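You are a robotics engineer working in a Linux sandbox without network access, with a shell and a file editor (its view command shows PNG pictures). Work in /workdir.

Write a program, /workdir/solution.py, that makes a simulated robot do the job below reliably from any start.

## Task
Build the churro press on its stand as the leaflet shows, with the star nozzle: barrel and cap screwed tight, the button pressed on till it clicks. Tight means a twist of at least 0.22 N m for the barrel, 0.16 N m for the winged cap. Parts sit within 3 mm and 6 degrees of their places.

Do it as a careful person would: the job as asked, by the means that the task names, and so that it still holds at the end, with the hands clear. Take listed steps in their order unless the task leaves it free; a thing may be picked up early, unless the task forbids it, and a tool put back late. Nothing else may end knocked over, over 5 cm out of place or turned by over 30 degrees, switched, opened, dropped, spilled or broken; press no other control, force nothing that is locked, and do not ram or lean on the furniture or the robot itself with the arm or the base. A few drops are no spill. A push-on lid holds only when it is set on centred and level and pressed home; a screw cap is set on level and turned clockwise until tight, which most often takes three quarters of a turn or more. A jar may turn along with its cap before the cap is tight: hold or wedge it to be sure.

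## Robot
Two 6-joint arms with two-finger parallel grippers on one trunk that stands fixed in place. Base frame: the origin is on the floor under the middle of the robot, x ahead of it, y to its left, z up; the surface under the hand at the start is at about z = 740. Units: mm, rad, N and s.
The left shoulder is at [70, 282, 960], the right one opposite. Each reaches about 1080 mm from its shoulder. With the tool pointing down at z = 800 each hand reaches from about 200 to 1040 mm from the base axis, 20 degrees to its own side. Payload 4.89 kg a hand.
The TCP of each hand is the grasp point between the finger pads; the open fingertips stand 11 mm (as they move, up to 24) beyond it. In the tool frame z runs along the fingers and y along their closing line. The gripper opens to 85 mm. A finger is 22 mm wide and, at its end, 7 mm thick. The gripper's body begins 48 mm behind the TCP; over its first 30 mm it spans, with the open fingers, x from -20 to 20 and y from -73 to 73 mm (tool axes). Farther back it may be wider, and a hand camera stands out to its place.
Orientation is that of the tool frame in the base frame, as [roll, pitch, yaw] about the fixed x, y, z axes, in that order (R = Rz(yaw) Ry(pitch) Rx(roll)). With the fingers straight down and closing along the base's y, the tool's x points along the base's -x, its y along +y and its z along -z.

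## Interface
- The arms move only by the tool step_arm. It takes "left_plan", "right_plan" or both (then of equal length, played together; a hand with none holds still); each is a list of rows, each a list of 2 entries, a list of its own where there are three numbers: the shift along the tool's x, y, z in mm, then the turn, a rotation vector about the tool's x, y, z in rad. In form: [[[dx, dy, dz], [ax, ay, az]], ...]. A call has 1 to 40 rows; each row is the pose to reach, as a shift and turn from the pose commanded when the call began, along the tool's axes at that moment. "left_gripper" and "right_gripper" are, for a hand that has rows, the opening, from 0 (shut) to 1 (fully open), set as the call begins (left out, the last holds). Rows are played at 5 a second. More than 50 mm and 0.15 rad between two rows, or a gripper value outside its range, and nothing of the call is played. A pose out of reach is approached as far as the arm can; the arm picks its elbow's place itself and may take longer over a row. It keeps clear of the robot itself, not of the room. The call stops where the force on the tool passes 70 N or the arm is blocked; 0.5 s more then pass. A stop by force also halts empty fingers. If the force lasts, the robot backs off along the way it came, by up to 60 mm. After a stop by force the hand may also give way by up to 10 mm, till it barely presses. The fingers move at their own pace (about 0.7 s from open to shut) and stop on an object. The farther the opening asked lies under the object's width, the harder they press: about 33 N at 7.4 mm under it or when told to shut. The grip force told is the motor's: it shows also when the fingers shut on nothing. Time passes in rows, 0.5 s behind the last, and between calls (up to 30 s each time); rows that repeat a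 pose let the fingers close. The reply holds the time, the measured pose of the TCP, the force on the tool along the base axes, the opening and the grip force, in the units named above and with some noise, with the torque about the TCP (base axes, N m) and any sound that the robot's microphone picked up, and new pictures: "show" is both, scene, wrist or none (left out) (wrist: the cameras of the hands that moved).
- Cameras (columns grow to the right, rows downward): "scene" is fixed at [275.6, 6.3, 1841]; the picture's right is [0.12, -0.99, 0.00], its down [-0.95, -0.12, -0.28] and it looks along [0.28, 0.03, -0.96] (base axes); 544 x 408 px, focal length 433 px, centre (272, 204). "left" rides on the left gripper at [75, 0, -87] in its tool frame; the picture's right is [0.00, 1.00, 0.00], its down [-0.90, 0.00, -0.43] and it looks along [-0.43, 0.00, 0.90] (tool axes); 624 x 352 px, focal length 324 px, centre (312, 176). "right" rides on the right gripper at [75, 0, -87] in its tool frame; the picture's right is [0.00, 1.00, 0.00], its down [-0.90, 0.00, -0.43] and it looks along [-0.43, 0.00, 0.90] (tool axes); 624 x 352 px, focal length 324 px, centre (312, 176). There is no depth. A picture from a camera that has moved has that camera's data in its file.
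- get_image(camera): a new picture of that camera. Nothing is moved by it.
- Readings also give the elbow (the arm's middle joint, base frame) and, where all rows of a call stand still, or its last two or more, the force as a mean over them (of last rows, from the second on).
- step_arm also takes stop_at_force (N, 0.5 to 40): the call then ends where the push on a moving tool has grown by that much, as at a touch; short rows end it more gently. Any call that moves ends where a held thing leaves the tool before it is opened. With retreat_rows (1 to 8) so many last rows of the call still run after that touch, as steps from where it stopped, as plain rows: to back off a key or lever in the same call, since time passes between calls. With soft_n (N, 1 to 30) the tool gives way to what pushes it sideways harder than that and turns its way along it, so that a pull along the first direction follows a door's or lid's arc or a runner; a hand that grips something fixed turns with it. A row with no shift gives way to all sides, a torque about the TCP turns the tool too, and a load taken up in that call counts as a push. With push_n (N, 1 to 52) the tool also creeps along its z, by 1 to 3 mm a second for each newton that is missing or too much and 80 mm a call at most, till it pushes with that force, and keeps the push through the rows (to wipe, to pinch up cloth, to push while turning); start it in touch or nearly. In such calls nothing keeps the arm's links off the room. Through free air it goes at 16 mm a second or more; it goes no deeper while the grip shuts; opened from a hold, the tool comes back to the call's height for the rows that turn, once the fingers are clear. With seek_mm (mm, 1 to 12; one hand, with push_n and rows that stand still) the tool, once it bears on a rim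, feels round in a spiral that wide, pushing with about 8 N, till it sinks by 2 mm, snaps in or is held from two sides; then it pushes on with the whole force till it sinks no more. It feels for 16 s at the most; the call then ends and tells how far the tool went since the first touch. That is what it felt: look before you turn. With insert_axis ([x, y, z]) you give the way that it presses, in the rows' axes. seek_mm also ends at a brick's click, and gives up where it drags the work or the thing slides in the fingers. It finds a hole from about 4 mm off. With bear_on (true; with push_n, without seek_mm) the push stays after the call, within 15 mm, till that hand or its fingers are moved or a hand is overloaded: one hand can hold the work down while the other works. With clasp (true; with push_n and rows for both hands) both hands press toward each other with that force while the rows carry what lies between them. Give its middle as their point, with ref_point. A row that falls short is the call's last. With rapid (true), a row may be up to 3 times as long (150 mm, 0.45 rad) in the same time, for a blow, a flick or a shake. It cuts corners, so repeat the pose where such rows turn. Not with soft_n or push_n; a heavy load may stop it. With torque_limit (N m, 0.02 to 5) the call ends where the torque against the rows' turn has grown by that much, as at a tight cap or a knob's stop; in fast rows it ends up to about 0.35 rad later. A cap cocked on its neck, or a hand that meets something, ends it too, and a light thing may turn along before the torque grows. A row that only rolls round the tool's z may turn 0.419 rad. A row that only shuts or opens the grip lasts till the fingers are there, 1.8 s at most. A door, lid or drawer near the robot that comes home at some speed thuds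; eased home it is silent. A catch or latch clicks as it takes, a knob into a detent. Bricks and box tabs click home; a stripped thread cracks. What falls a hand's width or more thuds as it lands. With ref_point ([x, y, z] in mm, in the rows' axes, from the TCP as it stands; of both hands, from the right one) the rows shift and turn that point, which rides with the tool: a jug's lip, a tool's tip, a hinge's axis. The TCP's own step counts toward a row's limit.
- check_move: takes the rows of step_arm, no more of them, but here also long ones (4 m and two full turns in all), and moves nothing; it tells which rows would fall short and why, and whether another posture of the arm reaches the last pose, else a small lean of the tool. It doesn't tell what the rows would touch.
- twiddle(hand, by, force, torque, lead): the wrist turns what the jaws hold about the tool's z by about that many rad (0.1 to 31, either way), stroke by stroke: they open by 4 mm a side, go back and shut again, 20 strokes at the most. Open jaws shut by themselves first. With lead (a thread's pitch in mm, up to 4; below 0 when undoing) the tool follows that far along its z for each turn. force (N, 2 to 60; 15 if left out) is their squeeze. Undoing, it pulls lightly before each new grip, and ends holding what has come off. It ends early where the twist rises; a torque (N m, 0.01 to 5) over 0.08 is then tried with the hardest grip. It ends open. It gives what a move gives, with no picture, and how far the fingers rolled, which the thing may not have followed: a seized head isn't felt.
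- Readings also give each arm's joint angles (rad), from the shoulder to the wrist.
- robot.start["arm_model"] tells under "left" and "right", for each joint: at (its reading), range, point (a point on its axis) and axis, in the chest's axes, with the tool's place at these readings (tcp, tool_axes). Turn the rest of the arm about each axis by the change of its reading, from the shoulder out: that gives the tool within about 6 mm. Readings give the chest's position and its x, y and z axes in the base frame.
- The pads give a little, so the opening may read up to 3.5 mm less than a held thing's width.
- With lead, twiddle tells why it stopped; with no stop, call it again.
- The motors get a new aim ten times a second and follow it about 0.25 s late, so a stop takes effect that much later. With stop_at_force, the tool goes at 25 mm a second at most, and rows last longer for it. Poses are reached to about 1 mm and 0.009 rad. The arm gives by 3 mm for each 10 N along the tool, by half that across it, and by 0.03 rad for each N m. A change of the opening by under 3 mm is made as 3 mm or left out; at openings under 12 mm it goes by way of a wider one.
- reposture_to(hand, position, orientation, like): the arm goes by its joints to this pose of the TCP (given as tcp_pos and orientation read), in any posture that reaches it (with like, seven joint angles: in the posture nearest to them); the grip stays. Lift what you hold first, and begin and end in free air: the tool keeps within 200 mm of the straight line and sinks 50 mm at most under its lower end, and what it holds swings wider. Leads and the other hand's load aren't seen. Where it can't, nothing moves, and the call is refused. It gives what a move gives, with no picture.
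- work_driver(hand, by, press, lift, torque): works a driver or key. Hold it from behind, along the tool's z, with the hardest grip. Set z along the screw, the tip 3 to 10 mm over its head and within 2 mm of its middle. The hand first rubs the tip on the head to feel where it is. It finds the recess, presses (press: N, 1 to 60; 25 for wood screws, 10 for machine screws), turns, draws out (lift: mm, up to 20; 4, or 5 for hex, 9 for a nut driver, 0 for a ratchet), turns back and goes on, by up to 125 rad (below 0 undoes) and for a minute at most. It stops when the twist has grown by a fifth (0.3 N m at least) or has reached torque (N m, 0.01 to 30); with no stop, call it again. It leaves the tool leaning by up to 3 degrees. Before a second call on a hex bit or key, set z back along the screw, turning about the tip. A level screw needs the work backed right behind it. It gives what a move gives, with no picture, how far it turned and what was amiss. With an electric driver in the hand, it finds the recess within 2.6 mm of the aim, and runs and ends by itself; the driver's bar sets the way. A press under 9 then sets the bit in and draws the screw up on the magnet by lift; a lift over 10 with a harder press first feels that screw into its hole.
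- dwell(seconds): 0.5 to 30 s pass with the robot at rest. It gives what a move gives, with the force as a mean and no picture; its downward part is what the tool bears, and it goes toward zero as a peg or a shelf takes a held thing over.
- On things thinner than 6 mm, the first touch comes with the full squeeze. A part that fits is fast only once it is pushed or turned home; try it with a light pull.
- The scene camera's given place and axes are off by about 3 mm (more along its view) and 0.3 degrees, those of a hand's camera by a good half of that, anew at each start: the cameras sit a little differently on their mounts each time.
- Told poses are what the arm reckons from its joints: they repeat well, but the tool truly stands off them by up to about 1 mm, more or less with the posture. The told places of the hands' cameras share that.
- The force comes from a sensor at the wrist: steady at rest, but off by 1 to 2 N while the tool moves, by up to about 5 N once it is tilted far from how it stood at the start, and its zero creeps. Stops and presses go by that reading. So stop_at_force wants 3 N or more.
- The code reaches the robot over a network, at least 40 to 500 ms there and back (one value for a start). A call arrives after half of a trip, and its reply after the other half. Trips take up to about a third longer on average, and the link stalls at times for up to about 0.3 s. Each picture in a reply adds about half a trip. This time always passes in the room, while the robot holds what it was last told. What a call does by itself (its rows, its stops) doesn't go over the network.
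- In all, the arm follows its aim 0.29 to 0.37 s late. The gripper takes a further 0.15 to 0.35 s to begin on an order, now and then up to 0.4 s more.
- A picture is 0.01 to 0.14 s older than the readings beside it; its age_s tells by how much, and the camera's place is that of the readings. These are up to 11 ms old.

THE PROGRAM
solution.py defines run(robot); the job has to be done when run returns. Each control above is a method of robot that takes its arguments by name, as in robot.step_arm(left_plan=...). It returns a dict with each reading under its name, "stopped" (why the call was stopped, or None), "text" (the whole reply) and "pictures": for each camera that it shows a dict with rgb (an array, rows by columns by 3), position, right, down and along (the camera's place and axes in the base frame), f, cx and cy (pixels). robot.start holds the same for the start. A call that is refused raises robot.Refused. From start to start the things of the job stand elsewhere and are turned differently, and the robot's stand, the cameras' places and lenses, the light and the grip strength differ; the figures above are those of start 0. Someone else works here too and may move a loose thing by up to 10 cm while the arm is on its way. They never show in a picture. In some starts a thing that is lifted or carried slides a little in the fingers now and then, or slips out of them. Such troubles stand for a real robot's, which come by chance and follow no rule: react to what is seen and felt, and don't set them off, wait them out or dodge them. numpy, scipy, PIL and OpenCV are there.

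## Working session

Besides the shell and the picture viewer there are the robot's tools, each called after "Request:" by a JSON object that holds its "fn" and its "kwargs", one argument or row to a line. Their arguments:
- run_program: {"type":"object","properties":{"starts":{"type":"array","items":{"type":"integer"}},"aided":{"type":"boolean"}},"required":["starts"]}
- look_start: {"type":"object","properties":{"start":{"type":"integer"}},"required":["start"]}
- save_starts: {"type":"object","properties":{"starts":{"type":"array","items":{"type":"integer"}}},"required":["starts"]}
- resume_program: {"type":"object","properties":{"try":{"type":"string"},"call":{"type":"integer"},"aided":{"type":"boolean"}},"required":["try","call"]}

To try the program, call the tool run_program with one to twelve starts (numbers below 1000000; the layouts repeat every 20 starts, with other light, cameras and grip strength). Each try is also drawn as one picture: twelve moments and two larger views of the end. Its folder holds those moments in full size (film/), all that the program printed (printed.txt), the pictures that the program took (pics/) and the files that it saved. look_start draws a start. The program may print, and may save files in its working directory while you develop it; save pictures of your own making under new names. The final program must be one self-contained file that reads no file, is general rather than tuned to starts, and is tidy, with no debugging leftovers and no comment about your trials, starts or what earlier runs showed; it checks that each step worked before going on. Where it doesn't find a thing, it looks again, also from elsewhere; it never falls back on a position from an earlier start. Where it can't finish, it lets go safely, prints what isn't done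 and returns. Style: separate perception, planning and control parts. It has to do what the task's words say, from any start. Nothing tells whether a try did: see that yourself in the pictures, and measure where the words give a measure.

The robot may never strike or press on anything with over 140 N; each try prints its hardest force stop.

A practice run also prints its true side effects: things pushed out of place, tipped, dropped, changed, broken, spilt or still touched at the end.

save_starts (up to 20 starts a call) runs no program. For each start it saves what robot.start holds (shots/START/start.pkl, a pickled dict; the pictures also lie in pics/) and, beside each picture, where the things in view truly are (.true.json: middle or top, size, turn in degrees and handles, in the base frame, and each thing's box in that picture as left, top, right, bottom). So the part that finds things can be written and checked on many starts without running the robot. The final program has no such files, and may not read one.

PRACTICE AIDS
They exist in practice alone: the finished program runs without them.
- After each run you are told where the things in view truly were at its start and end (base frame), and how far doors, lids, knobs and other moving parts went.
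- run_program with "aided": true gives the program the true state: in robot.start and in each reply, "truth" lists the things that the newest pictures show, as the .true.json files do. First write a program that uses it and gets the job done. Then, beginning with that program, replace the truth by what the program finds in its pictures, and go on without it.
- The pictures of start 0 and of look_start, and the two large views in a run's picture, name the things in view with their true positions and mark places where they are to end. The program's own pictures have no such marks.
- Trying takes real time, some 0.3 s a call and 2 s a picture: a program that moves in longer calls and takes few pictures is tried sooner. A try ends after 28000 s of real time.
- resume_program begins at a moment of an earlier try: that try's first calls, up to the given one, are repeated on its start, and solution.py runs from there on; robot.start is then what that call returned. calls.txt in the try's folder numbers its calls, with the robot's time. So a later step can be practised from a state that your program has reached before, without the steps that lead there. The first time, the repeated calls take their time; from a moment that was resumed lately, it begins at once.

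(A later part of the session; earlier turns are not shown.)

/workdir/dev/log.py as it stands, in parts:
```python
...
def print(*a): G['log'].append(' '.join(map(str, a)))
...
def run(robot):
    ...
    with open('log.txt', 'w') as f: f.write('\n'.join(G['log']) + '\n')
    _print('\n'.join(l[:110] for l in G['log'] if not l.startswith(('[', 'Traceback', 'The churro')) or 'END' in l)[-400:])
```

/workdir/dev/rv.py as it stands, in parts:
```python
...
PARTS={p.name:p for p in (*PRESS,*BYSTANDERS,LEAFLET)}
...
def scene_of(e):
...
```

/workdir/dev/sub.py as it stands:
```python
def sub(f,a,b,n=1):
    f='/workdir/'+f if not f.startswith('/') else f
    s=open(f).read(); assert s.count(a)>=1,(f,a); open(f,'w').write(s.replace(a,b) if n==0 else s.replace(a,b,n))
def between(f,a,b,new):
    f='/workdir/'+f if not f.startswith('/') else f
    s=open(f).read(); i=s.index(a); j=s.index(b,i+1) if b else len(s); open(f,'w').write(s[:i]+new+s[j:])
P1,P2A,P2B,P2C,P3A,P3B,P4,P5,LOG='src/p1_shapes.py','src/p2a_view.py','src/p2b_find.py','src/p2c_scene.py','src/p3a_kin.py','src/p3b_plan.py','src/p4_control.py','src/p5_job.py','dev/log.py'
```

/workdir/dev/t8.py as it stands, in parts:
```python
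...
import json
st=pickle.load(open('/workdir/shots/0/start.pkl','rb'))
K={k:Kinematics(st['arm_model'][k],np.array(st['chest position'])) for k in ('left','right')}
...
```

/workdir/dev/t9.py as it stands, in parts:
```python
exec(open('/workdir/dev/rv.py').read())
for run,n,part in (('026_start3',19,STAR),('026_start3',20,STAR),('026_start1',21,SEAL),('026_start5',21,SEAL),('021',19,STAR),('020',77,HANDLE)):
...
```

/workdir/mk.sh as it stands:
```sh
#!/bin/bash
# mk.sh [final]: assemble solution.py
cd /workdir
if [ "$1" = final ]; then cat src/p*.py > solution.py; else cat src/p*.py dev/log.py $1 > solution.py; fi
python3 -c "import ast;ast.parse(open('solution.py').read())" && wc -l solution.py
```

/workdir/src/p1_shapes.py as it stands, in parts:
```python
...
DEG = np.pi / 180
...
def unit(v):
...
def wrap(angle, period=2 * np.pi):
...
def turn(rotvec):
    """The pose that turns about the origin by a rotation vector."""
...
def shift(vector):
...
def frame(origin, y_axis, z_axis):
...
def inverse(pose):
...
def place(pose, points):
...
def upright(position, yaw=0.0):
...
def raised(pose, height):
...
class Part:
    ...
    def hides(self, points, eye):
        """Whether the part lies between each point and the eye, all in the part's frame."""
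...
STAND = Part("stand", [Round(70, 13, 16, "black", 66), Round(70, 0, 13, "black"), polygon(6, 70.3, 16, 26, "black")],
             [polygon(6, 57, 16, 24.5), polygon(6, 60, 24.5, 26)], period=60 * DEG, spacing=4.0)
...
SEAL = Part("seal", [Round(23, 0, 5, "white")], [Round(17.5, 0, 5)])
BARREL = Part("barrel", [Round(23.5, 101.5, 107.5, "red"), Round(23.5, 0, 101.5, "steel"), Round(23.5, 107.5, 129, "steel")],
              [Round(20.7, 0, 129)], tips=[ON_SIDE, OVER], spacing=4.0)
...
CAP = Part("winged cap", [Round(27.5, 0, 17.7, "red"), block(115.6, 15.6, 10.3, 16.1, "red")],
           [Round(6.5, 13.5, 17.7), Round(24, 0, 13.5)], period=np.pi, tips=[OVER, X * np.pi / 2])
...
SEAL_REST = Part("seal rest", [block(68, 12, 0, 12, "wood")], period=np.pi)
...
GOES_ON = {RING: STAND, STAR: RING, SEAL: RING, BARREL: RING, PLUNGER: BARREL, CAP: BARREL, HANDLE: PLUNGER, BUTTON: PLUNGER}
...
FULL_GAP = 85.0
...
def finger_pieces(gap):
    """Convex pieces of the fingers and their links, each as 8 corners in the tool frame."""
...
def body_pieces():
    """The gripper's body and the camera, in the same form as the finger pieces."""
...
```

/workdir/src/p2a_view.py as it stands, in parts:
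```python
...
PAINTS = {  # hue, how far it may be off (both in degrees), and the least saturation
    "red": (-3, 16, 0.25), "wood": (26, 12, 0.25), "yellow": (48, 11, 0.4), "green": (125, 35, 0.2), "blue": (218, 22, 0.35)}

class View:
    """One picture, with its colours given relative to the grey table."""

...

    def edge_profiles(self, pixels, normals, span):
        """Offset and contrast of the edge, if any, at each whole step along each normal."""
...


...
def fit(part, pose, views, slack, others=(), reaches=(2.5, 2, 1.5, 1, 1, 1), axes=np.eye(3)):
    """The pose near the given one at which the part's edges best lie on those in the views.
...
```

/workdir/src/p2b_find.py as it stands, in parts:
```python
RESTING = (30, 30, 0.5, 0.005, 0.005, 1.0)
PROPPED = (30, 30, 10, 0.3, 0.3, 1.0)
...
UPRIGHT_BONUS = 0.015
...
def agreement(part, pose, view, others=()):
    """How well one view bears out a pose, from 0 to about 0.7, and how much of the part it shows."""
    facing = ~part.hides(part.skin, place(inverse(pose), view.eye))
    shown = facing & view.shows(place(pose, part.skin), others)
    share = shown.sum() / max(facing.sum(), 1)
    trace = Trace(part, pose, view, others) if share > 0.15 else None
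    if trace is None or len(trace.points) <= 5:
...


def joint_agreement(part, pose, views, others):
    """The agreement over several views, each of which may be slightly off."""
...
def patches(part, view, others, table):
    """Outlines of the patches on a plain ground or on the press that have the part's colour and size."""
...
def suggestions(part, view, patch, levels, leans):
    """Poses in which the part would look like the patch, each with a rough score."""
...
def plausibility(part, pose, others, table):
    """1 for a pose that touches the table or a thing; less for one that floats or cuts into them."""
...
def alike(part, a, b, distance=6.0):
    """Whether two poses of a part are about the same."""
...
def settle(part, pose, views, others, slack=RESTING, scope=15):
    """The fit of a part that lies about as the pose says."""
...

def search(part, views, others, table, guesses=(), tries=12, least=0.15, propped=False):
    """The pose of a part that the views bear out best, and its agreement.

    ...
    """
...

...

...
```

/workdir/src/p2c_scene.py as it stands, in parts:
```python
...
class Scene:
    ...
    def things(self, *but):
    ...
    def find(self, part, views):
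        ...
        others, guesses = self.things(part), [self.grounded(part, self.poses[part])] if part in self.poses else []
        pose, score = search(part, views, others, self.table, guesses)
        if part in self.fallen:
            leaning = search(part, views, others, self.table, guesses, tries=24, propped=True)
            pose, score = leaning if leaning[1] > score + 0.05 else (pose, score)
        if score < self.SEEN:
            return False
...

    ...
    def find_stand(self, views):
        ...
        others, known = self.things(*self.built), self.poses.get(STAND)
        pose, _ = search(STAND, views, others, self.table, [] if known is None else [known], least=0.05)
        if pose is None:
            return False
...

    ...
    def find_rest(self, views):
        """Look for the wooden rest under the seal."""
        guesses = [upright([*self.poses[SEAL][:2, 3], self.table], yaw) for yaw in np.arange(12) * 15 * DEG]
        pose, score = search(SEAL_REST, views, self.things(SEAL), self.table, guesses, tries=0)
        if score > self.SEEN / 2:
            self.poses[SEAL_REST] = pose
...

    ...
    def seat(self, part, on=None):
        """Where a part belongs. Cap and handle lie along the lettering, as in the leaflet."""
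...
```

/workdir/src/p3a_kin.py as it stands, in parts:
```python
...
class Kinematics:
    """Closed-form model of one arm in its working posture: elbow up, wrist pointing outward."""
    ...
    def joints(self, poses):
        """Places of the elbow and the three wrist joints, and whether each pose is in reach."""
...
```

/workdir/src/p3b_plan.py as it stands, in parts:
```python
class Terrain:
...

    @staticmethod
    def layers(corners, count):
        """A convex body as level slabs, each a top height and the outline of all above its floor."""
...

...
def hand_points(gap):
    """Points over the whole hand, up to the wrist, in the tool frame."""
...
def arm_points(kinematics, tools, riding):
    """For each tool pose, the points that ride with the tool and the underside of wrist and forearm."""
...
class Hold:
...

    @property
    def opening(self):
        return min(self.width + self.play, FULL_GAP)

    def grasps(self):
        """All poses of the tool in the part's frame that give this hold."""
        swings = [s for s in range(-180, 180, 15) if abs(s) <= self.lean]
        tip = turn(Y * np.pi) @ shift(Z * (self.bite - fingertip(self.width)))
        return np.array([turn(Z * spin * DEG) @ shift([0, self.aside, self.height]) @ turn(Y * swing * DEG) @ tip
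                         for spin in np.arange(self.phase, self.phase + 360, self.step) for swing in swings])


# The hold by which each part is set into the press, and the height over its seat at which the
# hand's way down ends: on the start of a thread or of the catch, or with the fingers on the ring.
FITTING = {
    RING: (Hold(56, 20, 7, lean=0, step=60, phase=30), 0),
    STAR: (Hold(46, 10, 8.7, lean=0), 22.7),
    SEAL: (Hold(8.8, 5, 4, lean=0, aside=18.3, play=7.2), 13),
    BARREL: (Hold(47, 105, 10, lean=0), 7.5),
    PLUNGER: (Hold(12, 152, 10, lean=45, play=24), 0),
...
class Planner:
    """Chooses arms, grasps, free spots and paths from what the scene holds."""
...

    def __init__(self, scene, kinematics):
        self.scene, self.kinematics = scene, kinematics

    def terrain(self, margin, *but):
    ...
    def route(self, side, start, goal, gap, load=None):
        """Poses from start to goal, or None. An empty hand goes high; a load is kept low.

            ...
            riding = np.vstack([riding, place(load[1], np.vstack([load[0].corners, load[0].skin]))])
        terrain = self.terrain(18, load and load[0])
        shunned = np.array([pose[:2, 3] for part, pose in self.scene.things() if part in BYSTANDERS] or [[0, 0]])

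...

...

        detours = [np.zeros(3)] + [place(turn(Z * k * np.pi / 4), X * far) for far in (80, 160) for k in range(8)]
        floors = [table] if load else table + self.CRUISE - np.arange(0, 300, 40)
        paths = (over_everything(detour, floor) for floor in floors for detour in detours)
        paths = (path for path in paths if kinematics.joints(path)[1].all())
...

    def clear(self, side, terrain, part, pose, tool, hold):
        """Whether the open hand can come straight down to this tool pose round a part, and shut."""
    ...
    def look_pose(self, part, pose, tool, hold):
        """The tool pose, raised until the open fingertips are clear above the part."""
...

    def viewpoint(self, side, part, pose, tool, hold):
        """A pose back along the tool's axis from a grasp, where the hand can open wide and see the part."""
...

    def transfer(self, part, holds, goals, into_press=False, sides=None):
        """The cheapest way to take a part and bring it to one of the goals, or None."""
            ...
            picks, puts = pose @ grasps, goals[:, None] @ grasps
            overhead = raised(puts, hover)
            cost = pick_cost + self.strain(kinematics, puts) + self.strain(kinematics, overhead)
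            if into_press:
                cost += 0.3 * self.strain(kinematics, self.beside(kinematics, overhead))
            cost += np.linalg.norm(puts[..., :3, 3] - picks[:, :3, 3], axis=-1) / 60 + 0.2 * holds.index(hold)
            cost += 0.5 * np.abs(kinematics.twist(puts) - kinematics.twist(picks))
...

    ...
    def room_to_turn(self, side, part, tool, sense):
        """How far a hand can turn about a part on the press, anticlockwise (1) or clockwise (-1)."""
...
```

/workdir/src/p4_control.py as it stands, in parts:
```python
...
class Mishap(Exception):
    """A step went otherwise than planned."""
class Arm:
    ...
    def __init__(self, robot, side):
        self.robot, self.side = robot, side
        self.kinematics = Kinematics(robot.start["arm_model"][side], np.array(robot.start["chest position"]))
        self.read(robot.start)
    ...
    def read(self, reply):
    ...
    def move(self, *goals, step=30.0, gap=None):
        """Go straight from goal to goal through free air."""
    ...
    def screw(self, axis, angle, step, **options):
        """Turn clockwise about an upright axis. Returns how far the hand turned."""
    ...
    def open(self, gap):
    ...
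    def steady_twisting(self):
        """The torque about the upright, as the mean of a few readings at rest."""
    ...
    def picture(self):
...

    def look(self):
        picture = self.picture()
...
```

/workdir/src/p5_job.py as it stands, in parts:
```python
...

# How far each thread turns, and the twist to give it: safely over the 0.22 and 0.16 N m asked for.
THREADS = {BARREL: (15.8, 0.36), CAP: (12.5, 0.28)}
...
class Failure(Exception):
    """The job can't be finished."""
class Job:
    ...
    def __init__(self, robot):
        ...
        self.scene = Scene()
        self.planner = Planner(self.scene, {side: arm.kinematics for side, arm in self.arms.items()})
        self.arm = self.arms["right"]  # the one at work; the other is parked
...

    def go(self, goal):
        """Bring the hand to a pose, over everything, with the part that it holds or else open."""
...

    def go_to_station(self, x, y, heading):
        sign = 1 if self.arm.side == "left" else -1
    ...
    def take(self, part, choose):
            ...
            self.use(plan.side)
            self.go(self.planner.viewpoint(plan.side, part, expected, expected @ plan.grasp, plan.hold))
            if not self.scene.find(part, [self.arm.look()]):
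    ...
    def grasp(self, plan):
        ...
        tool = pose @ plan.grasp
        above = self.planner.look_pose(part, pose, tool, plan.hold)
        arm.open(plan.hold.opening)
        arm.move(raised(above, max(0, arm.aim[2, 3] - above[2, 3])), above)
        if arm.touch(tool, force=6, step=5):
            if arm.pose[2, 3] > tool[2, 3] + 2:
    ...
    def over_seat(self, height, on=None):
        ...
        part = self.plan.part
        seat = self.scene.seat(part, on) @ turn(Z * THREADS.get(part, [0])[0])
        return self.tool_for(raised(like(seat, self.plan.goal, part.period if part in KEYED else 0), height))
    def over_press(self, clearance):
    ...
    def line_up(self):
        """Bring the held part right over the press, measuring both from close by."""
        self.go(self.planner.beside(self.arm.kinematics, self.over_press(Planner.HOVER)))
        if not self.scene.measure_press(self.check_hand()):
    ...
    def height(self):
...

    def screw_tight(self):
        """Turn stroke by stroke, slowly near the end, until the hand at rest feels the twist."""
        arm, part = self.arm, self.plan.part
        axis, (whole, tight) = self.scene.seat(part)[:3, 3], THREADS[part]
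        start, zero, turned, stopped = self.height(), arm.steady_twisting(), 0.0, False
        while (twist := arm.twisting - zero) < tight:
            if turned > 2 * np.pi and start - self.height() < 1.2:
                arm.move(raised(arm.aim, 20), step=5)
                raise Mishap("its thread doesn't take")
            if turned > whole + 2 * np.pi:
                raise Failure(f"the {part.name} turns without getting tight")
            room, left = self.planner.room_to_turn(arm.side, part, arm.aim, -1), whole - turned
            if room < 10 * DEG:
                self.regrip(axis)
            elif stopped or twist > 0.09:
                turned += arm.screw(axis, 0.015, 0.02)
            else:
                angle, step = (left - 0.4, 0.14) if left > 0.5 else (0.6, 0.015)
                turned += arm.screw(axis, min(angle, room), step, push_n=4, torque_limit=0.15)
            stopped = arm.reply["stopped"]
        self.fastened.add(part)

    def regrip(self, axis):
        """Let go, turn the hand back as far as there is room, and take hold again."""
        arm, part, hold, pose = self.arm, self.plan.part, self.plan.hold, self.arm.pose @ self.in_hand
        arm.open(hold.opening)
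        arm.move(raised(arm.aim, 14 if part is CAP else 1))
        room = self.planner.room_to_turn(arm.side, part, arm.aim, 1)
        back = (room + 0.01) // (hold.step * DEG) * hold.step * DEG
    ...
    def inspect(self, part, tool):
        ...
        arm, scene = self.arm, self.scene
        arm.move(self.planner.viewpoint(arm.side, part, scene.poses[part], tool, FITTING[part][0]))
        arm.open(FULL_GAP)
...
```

View /workdir/tmp/a.png

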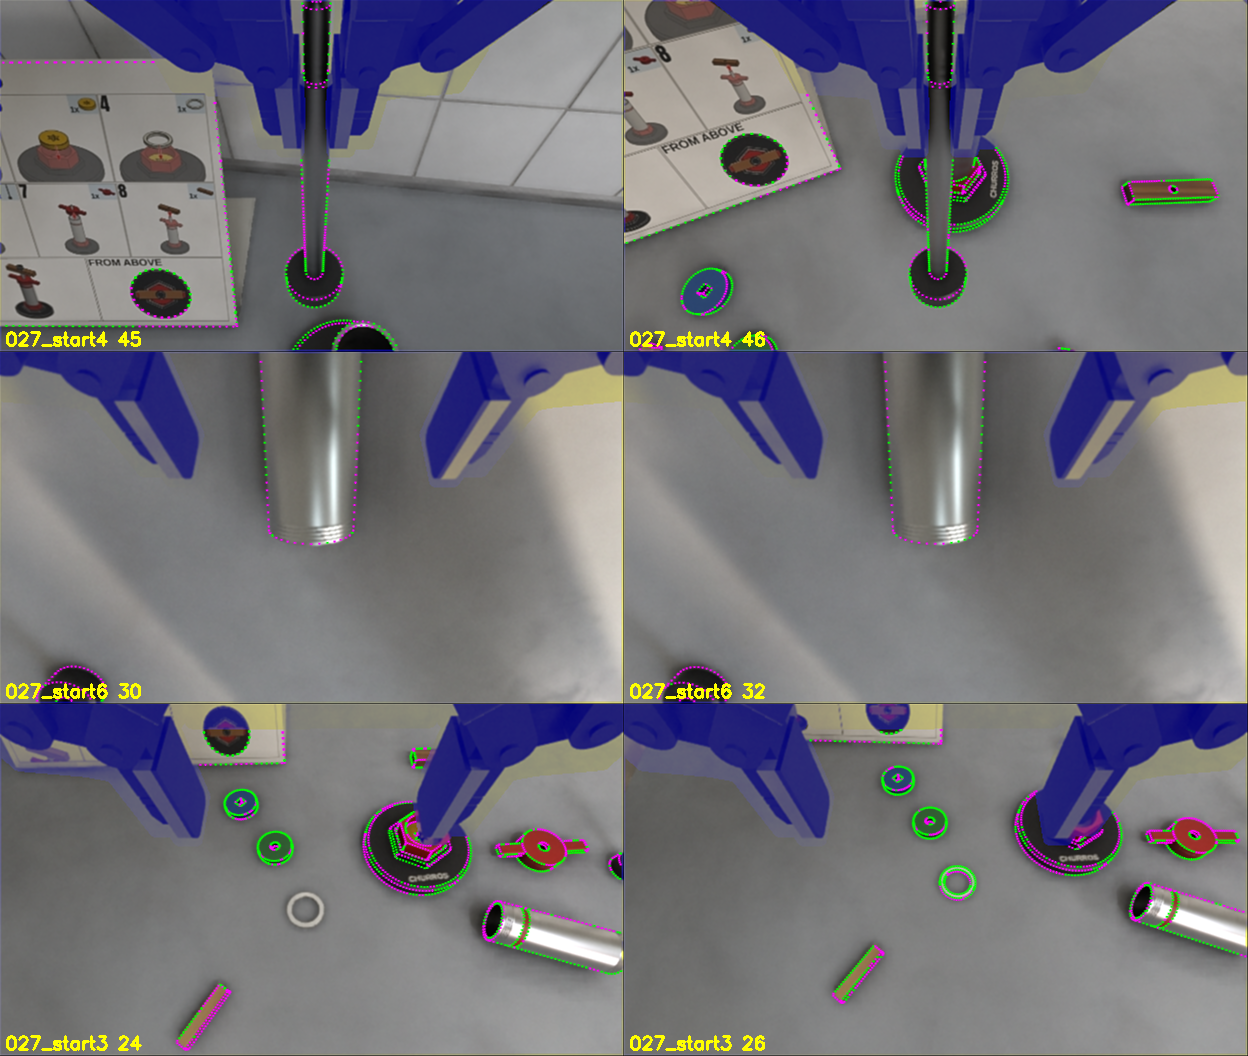

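```bash
cd /workdir && cat > /tmp/e.py <<'EOF'
exec(open('/workdir/dev/sub.py').read())
between(P2A,'class View:','    def edge_profiles','''class Sight:
    """What a camera can see from one pose of its hand."""

    def __init__(self, picture, mount, tool=np.eye(4), gap=None):
        self.tool, self.pose = tool, tool @ mount
        self.eye, self.back = self.pose[:3, 3], inverse(self.pose)
        self.f, self.centre = picture["f"], np.array([picture["cx"], picture["cy"]]) - 0.5
        self.clear = np.zeros(np.shape(picture["rgb"])[:2], np.uint8)
        self.clear[2:-2, 2:-2] = 1
        for piece in [] if gap is None else finger_pieces(gap) + body_pieces()[:1]:
            self.blot(self.clear, place(tool, piece), 4)

    def project(self, points):
        q = place(self.back, points)
        return self.centre + self.f * q[..., :2] / np.maximum(q[..., 2:], 5)

    def hull(self, corners):
        return cv2.convexHull(np.clip(self.project(corners), -3000, 3000).astype(np.float32))

    def blot(self, mask, corners, margin):
        """Clear the mask where a convex body is, and a margin of pixels round it."""
        hull = np.round(self.hull(corners)).astype(np.int32)
        cv2.fillConvexPoly(mask, hull, 0)
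        cv2.polylines(mask, [hull], True, 0, 2 * margin)

    def on_level(self, pixel, z):
        """Where the ray through a pixel meets a level plane."""
        ray = self.pose[:3, :3] @ np.append((pixel - self.centre) / self.f, 1)
        return self.eye + ray * (z - self.eye[2]) / min(ray[2], -1e-3)

    def at(self, image, pixels):
        """An image's values at the nearest pixels, or at the nearest border."""
        column, row = np.clip(np.round(pixels), 0, np.array(self.clear.shape[::-1]) - 1).astype(int).T
        return image[row, column]

    def shows(self, points, things):
        """Whether each point is in the picture and hidden by neither the gripper nor a thing."""
        shown, eye = self.at(self.clear, self.project(points)) > 0, self.eye
        rays = unit(points - eye)
        for part, pose in things:
            middle = place(pose, part.middle) - eye
            near = shown & (middle @ middle - (rays @ middle) ** 2 < part.radius ** 2)
            if near.any():
                back = inverse(pose)
                shown[near] = ~part.hides(place(back, points[near]), place(back, eye))
        return shown

    def skin_shown(self, part, pose, others):
        """Which samples of a part's skin show, and their share of those that face the camera."""
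        facing = ~part.hides(part.skin, place(inverse(pose), self.eye))
        shown = facing & self.shows(place(pose, part.skin), others)
        return shown, shown.sum() / max(facing.sum(), 1)


class View(Sight):
    """One picture, with its colours given relative to the grey table."""

    def __init__(self, picture, *where):
        super().__init__(picture, *where)
        rgb = cv2.GaussianBlur(np.asarray(picture["rgb"], np.float32), (0, 0), 0.7)
        self.colour = rgb / self.table_colour(rgb)
        self.slopes = [cv2.Sobel(self.colour, -1, dx, 1 - dx, scale=1 / 8) for dx in (1, 0)]
        self.light = cv2.blur(self.colour.mean(2), (5, 5))
        self.masks = self.colour_masks()

    def table_colour(self, rgb):
        pixels = rgb[self.clear > 0][::7] + 1
        level = pixels.mean(1)
        bright = pixels[level > np.percentile(level, 40)]
        return np.median(bright / bright.mean(1, keepdims=True), 0) * np.percentile(level, 60)

    def colour_masks(self):
        hue, saturation, _ = cv2.split(cv2.cvtColor(self.colour + 0.01, cv2.COLOR_RGB2HSV))
        masks = {name: (np.abs(wrap(hue - middle, 360)) < span) & (saturation > least)
                 for name, (middle, span, least) in PAINTS.items()}
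        grey = self.colour.mean(2)
        coarse = np.where(self.clear > 0, grey, 1.0)[::6, ::6]
        around = cv2.medianBlur(np.clip(coarse * 80, 0, 255).astype(np.uint8), 13).astype(np.float32) / 80
        around = cv2.resize(around, grey.shape[::-1])
        masks["steel"] = saturation < 0.27
        masks["black"] = masks["steel"] & (grey < 0.56 * np.maximum(around, 0.9))
        masks["white"] = masks["steel"] & (grey > 1.17 * np.minimum(around, 1.0))
        masks["bright"] = masks["steel"] & (grey > 1.17 * around)
        masks["mirror"] = np.ones_like(masks["steel"])
        masks["plain"] = (saturation < 0.16) & (grey > 0.55)
        return masks

''')
sub(P2B,'''    facing = ~part.hides(part.skin, place(inverse(pose), view.eye))
    shown = facing & view.shows(place(pose, part.skin), others)
    share = shown.sum() / max(facing.sum(), 1)
''','''    shown, share = view.skin_shown(part, pose, others)
''')
between(P2B,'def search(',None,'''def candidates(part, views, others, table, guesses=(), least=0.15, propped=False):
    """Poses in which the views might show a part: resting on something level or, if `propped`, leaning any way."""
    slack, leans, tries = RESTING, [np.eye(4)], 12
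    if propped:
        slack, tries = PROPPED, 24
        leans += [turn(place(turn(Z * k * np.pi / 4), X * tilt * DEG)) for tilt in (20, 42) for k in range(8)]
    leads = [(score * plausibility(part, pose, others, table) ** 0.3, pose, view)
             for view in views for patch, levels in patches(part, view, others, table)
             for score, pose in suggestions(part, view, patch, levels, leans) if score > 0.25]
    poses, tried = [settle(part, guess, views, others, slack) for guess in guesses], []
    for _, pose, view in sorted(leads, key=lambda lead: -lead[0]):
        if len(tried) < tries and not any(alike(part, pose, p) for p in tried):
            tried.append(pose)
            pose = settle(part, pose, [view], others, slack)
            if agreement(part, pose, view, others)[0] > least and not any(alike(part, pose, p, 2) for p in poses):
                poses.append(fit(part, pose, views, slack, others, (4, 3, 2, 1.5)) if len(views) > 1 else pose)
    return poses


def likeliest(part, poses, views, others, table):
    """Of some poses, the one that the views bear out best, with its agreement and its merit."""
    def judged(pose):
        score = joint_agreement(part, pose, views, others)
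        return pose, score, score * plausibility(part, pose, others, table) + UPRIGHT_BONUS * pose[2, 2]

    return max(map(judged, poses), key=lambda verdict: verdict[2], default=(None, 0.0, 0.0))
''')
sub(P2C,'''        pose, score = search(part, views, others, self.table, guesses)
        if part in self.fallen:
            leaning = search(part, views, others, self.table, guesses, tries=24, propped=True)
            pose, score = leaning if leaning[1] > score + 0.05 else (pose, score)
''','''        setting = views, others, self.table
        pose, score, merit = likeliest(part, candidates(part, *setting, guesses), *setting)
        if part in self.fallen:
            leaning = likeliest(part, candidates(part, *setting, guesses, propped=True), *setting)
            pose, score = leaning[:2] if leaning[2] > merit + 0.05 else (pose, score)
''')
sub(P2C,'''        pose, _ = search(STAND, views, others, self.table, [] if known is None else [known], least=0.05)
''','''        setting = views, others, self.table
        pose = likeliest(STAND, candidates(STAND, *setting, [] if known is None else [known], least=0.05), *setting)[0]
''')
sub(P2C,'''        guesses = [upright([*self.poses[SEAL][:2, 3], self.table], yaw) for yaw in np.arange(12) * 15 * DEG]
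        pose, score = search(SEAL_REST, views, self.things(SEAL), self.table, guesses, tries=0)
''','''        others, spot = self.things(SEAL), [*self.poses[SEAL][:2, 3], self.table]
        poses = [settle(SEAL_REST, upright(spot, yaw), views, others) for yaw in np.arange(12) * 15 * DEG]
        pose, score, _ = likeliest(SEAL_REST, poses, views, others, self.table)
''')
# planner
sub(P3B,'''    def __init__(self, scene, kinematics):
        self.scene, self.kinematics = scene, kinematics
''','''    def __init__(self, scene, kinematics, sights):
        """For each arm: its kinematics, and what gives its camera's sight at a tool pose and opening."""
        self.scene, self.kinematics, self.sights = scene, kinematics, sights
''')
between(P3B,'    def viewpoint(','    def transfer(','''    def vantage(self, side, spots, wanted, gap=FULL_GAP, load=None):
        """Of some tool poses, raised where they need it, the one that shows the wanted parts best.

        The nearer that it is to the first, the better.
        """
        kinematics, spots, held = self.kinematics[side], np.array(spots), load and load[0]
        headroom = self.terrain(6, held).headroom(arm_points(kinematics, spots, riding_points(gap, load)))
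        spots[:, 2, 3] += np.maximum(8 - headroom, 0)

        def merit(spot):
            sight, hiding = self.sights[side](spot, gap), [(held, spot @ load[1])] if load else []
            shares = [sight.skin_shown(p, self.scene.poses[p], self.scene.things(p, held) + hiding)[1] for p in wanted]
            return np.sqrt(shares).mean() - np.linalg.norm(spot[:3, 3] - spots[0, :3, 3]) / 700

        return max(spots[kinematics.joints(spots)[1]], key=merit, default=spots[0])

    def viewpoint(self, side, part, tool, hold):
        """A pose back from a grasp, where the hand can open wide and see the part from close by."""
        above = self.look_pose(part, self.scene.poses[part], tool, hold)
        ways = [tool[:3, 2] / tool[2, 2], Z][:1 + (tool[2, 2] > -0.99)]
        spots = [shift(way * (above[2, 3] - tool[2, 3] + more)) @ tool for way in ways for more in (0, 30, 60, 100)]
        return self.vantage(side, spots, [part])

    def beside(self, side, tool, gap, load):
        """A pose near one over the press, from which the camera sees past a held part to the press."""
        across = unit(tool[:3, 1] * [1, 1, 0])
        offsets = product((0, 45, 90, 140, 200), (0, -35, 35, -70, 70))
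        spots = [shift(back * np.cross(Z, across) * -1 + aside * across) @ tool for back, aside in offsets]
        return self.vantage(side, spots, [STAND, GOES_ON[load[0]]], gap, load)

''')
sub(P3B,"shift(back * np.cross(Z, across) * -1 + aside * across)","shift(back * np.cross(across, Z) + aside * across)")
between(P3B,'''    @staticmethod
    def beside(''','''    @staticmethod
    def strain''','')
sub(P3B,'''            overhead = raised(puts, hover)
            cost = pick_cost + self.strain(kinematics, puts) + self.strain(kinematics, overhead)
            if into_press:
                cost += 0.3 * self.strain(kinematics, self.beside(kinematics, overhead))
''','''            cost = pick_cost + self.strain(kinematics, puts) + self.strain(kinematics, raised(puts, hover))
''')
sub(P3B,'''BALL = ''','''def riding_points(gap, load=None):
    """Points over the hand and its load, which is a part and that part's pose in the tool frame."""
    loaded = [place(load[1], points) for points in (load[0].corners, load[0].skin)] if load else []
    return np.vstack([hand_points(round(gap)), *loaded])


BALL = ''')
between(P3B,'        """Poses from start to goal, or None.','        terrain = self.terrain(18','''        """Poses from start to goal, or None. An empty hand goes far only high up; a load is kept low."""
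        kinematics, table, riding = self.kinematics[side], self.scene.table, riding_points(gap, load)
''')
sub(P3B,'''        floors = [table] if load else table + self.CRUISE - np.arange(0, 300, 40)
''','''        low = load or np.linalg.norm(goal[:2, 3] - start[:2, 3]) < 130
        floors = [table] if low else table + self.CRUISE - np.arange(0, 300, 40)
''')
sub(P4,'''    def look(self):''','''    def sight(self, tool, gap):
        return Sight(self.pictures[0], self.mount, tool, gap)

    def look(self):''')
sub(P5,'''        self.planner = Planner(self.scene, {side: arm.kinematics for side, arm in self.arms.items()})''','''        self.planner = Planner(self.scene, {side: arm.kinematics for side, arm in self.arms.items()},
                               {side: arm.sight for side, arm in self.arms.items()})''')
between(P5,'    def go(self','    def go_to_station','''    @property
    def load(self):
        return self.plan and (self.plan.part, self.in_hand)

    def go(self, goal, gap=FULL_GAP):
        """Bring the hand to a pose, over everything, with the part that it holds or else so far open."""
        arm, load = self.arm, self.load
        path = self.planner.route(arm.side, arm.aim, goal, arm.gap if load else gap, load)
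        if path is None:
            raise Mishap("no way was found for the hand")
        if not load and arm.gap < gap - 3:
            arm.move(path[0], step=45)
        arm.move(*path, step=30 if load else 45, gap=None if load else gap)

''')
sub(P5,"self.planner.viewpoint(plan.side, part, expected, expected @ plan.grasp, plan.hold)","self.planner.viewpoint(plan.side, part, expected @ plan.grasp, plan.hold)")
sub(P5,'''        above = self.planner.look_pose(part, pose, tool, plan.hold)
        arm.open(plan.hold.opening)
        arm.move(raised(above, max(0, arm.aim[2, 3] - above[2, 3])), above)
''','''        arm.open(plan.hold.opening)
        self.go(self.planner.look_pose(part, pose, tool, plan.hold), plan.hold.opening)
''')
sub(P5,"self.go(self.planner.beside(self.arm.kinematics, self.over_press(Planner.HOVER)))","self.go(self.planner.beside(self.arm.side, self.over_press(Planner.HOVER), self.arm.gap, self.load))")
sub(P5,"self.planner.viewpoint(arm.side, part, scene.poses[part], tool, FITTING[part][0])","self.planner.viewpoint(arm.side, part, tool, FITTING[part][0])")
EOF
python3 /tmp/e.py && grep -n "search(" dev/*.py | head; cat > dev/t10.py <<'EOF'
exec(open('/workdir/dev/rv.py').read())
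import pickle
st=pickle.load(open('/workdir/shots/0/start.pkl','rb'))
kin={s:Kinematics(st['arm_model'][s],np.array(st['chest position'])) for s in ('left','right')}
for run,side,ns in (('027_start4','left',[45]),('027_start5',None,None),('027_start2',None,None)):
    V=load(run)
    L=open(f'/workdir/runs/{run}/log.txt').read()
    import re
    for n in ns or [int(m) for m in re.findall(r'p(\d+) t\d+\]  base',L)]:
        v,T,e=view(V,n); s=scene_of(e); part=PARTS[e['part']]
        sd=side or re.findall(r"plan \('(\w+)'",L[:L.index(f' p{n} ')])[-1]
        pl=Planner(s,kin,{k:(lambda tool,gap:Sight({**e['pic'],'rgb':v.colour},e['mount'],tool,gap)) for k in kin})
        tool=e['tool'].copy(); tool[:2,3]+=s.seat(part)[:2,3]-(tool@e['in_hand'])[:2,3]
        t=time.time(); b=pl.beside(sd,tool,e['gap'],(part,e['in_hand']))
        print(run,n,part.name,sd,(inverse(tool)@b)[:3,3],'old',(inverse(tool)@e['tool'])[:3,3],round(time.time()-t,2))
EOF
python3 dev/t10.py
```

```text
dev/tsearch.py:11:        t0=time.time(); (P,sc),allsc=search(part,vs,known,740)
dev/tsearch.py:22:        (P,sc),allsc=search(part,[e['view']],[k for k in known if k[0] is not part],740,[k[1] for k in known if k[0] is part],tries=8)
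027_start4 45 plunger left [0. 0. 0.] old [-44.2   35.3   12.41] 0.13
027_start5 12 nozzle ring left [0. 0. 0.] old [-44.1   34.88  -0.19] 0.2
027_start5 18 star nozzle left [0. 0. 0.] old [-44.71  35.4    0.29] 0.15
027_start5 24 seal left [0. 0. 0.] old [-44.95  35.71   0.12] 0.17
027_start5 34 barrel right [0. 0. 0.] old [-45.2   34.9    0.51] 0.16
027_start5 40 plunger right [0. 0. 0.] old [-44.78 -34.78   0.11] 0.18
027_start5 46 winged cap right [-45.    -0.     0.09] old [-46.38  33.45  -0.03] 0.26
027_start5 52 wooden handle right [-0.   35.   -0.27] old [-44.92  34.83  -0.17] 0.27
027_start5 58 button right [-0.   35.   -0.06] old [-44.95 -35.09   0.06] 0.23
027_start2 12 nozzle ring left [0. 0. 0.] old [-45.22  35.03  -0.15] 0.18
027_start2 18 star nozzle left [0. 0. 0.] old [-44.84  35.34  -0.31] 0.16
027_start2 24 seal left [0. 0. 0.] old [-44.92  35.46   0.19] 0.16
027_start2 34 barrel right [0. 0. 0.] old [-44.86 -35.87   0.29] 0.16
027_start2 40 plunger right [0. 0. 0.] old [-45.73 -35.86   0.17] 0.2
027_start2 46 winged cap right [  0.   -70.     0.11] old [-45.96  34.91  -0.06] 0.23
027_start2 52 wooden handle right [ 0.  35.  -0.2] old [-45.48  34.4   -0.19] 0.24
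027_start2 62 button right [-0.   35.    0.02] old [-44.32 -34.4   -0.11] 0.25
```

```bash
cd /workdir && cat > /tmp/e.py <<'EOF'
exec(open('/workdir/dev/sub.py').read())
sub(P3B,"product((0, 45, 90, 140, 200), (0, -35, 35, -70, 70))","product((0, -45, 45, 90, 150), (0, -35, 35, -70, 70))")
sub(P3B,"shift(back * np.cross(across, Z) + aside * across)","shift(back * np.cross(Z, across) + aside * across)")
sub(P3B,"return np.sqrt(shares).mean() - np.linalg.norm(spot[:3, 3] - spots[0, :3, 3]) / 700","return np.log(np.add(shares, 0.02)).mean() - np.linalg.norm(spot[:3, 3] - spots[0, :3, 3]) / 400")
EOF
python3 /tmp/e.py; cat >> dev/t10.py <<'EOF'
        for sp in (b,e['tool'],tool):
            sg=pl.sights[sd](sp,e['gap']); print('      ',[round(sg.skin_shown(p,s.poses[p],s.things(p,part)+[(part,sp@e['in_hand'])])[1],2) for p in (STAND,GOES_ON[part])],end='')
        print()
EOF
python3 dev/t10.py
```

```text
027_start4 45 plunger left [ 43.29 -70.   -12.28] old [-44.2   35.3   12.41] 0.3
       [np.float64(0.71), np.float64(0.94)]       [np.float64(0.05), np.float64(0.07)]       [np.float64(0.27), np.float64(0.86)]
027_start5 12 nozzle ring left [0. 0. 0.] old [-44.1   34.88  -0.19] 0.27
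       [np.float64(0.74), np.float64(0.74)]       [np.float64(0.69), np.float64(0.69)]       [np.float64(0.74), np.float64(0.74)]
027_start5 18 star nozzle left [0. 0. 0.] old [-44.71  35.4    0.29] 0.21
       [np.float64(0.78), np.float64(0.82)]       [np.float64(0.66), np.float64(0.97)]       [np.float64(0.78), np.float64(0.82)]
027_start5 24 seal left [0. 0. 0.] old [-44.95  35.71   0.12] 0.22
       [np.float64(0.82), np.float64(0.87)]       [np.float64(0.65), np.float64(0.89)]       [np.float64(0.82), np.float64(0.87)]
027_start5 34 barrel right [0. 0. 0.] old [-45.2   34.9    0.51] 0.29
       [np.float64(0.82), np.float64(0.92)]       [np.float64(0.77), np.float64(1.0)]       [np.float64(0.82), np.float64(0.92)]
027_start5 40 plunger right [0. 0. 0.] old [-44.78 -34.78   0.11] 0.4
       [np.float64(0.85), np.float64(0.93)]       [np.float64(0.78), np.float64(0.98)]       [np.float64(0.85), np.float64(0.93)]
027_start5 46 winged cap right [  0.   -70.     0.25] old [-46.38  33.45  -0.03] 0.47
       [np.float64(0.74), np.float64(0.97)]       [np.float64(0.61), np.float64(0.96)]       [np.float64(0.81), np.float64(0.3)]
027_start5 52 wooden handle right [-0.   35.   -0.27] old [-44.92  34.83  -0.17] 0.46
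       [np.float64(0.54), np.float64(0.67)]       [np.float64(0.55), np.float64(0.65)]       [np.float64(0.7), np.float64(0.0)]
027_start5 58 button right [-0.   35.   -0.06] old [-44.95 -35.09   0.06] 0.44
       [np.float64(0.83), np.float64(0.5)]       [np.float64(0.36), np.float64(0.51)]       [np.float64(0.79), np.float64(0.34)]
027_start2 12 nozzle ring left [0. 0. 0.] old [-45.22  35.03  -0.15] 0.26
       [np.float64(0.74), np.float64(0.74)]       [np.float64(0.7), np.float64(0.7)]       [np.float64(0.74), np.float64(0.74)]
027_start2 18 star nozzle left [0. 0. 0.] old [-44.84  35.34  -0.31] 0.21
       [np.float64(0.77), np.float64(0.76)]       [np.float64(0.66), np.float64(0.95)]       [np.float64(0.77), np.float64(0.76)]
027_start2 24 seal left [0. 0. 0.] old [-44.92  35.46   0.19] 0.16
       [np.float64(0.8), np.float64(0.82)]       [np.float64(0.7), np.float64(0.87)]       [np.float64(0.8), np.float64(0.82)]
027_start2 34 barrel right [0. 0. 0.] old [-44.86 -35.87   0.29] 0.28
       [np.float64(0.82), np.float64(0.8)]       [np.float64(0.74), np.float64(1.0)]       [np.float64(0.82), np.float64(0.8)]
027_start2 40 plunger right [0. 0. 0.] old [-45.73 -35.86   0.17] 0.38
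       [np.float64(0.83), np.float64(0.93)]       [np.float64(0.72), np.float64(1.0)]       [np.float64(0.83), np.float64(0.93)]
027_start2 46 winged cap right [ 0.   70.   -0.11] old [-45.96  34.91  -0.06] 0.44
       [np.float64(0.75), np.float64(0.93)]       [np.float64(0.58), np.float64(0.86)]       [np.float64(0.82), np.float64(0.4)]
027_start2 52 wooden handle right [ 0.  35.  -0.2] old [-45.48  34.4   -0.19] 0.47
       [np.float64(0.54), np.float64(0.65)]       [np.float64(0.51), np.float64(0.67)]       [np.float64(0.67), np.float64(0.0)]
027_start2 62 button right [-0.   35.    0.02] old [-44.32 -34.4   -0.11] 0.46
       [np.float64(0.81), np.float64(0.5)]       [np.float64(0.36), np.float64(0.5)]       [np.float64(0.69), np.float64(0.31)]
```

```bash
cd /workdir && cat > /tmp/e.py <<'EOF'
exec(open('/workdir/dev/sub.py').read())
between(P5,'# How far each thread','PAST_SH','''THREADS = {BARREL: 15.8, CAP: 12.5}  # how far each thread turns
TIGHT = {BARREL: 0.22, CAP: 0.16}  # the least twists that the task asks for
''')
sub(P5,"THREADS.get(part, [0])[0]","THREADS.get(part, 0)")
between(P5,'    def screw_tight','    def regrip','''    def screw_tight(self):
        """Turn stroke by stroke, slowly near the end, until the hand at rest feels a twist well over the least."""
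        arm, part = self.arm, self.plan.part
        axis, whole = self.scene.seat(part)[:3, 3], THREADS[part]
        start, zero, turned, twists = self.height(), arm.steady_twisting(), 0.0, [0.0]
        while twists[-1] < TIGHT[part] + 0.13:
            slipping = max(twists) > 0.15 and np.argmax(twists) < len(twists) - 10
            if slipping and sorted(twists)[-2] > TIGHT[part] + 0.06:
                break
            if turned > 2 * np.pi and start - self.height() < 1.2:
                arm.move(raised(arm.aim, 20), step=5)
                raise Mishap("its thread doesn't take")
            if turned > whole + 2 * np.pi:
                raise Failure(f"the {part.name} turns without getting tight")
            room, left = self.planner.room_to_turn(arm.side, part, arm.aim, -1), whole - turned
            if room < 10 * DEG:
                self.regrip(axis)
            elif slipping:
                turned += arm.screw(axis, min(0.6, room), 0.03, push_n=4, torque_limit=0.15)
            elif arm.reply["stopped"] or twists[-1] > 0.09:
                turned += arm.screw(axis, 0.015, 0.02)
            else:
                angle, step = (left - 0.4, 0.14) if left > 0.5 else (0.6, 0.015)
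                turned += arm.screw(axis, min(angle, room), step, push_n=4, torque_limit=0.15)
            twists = twists[:1 if slipping else None] + [arm.twisting - zero]
        self.fastened.add(part)

''')
sub(LOG,"[-400:])","[-260:])")
EOF
python3 /tmp/e.py; ./mk.sh
```

```text
1837 solution.py
```

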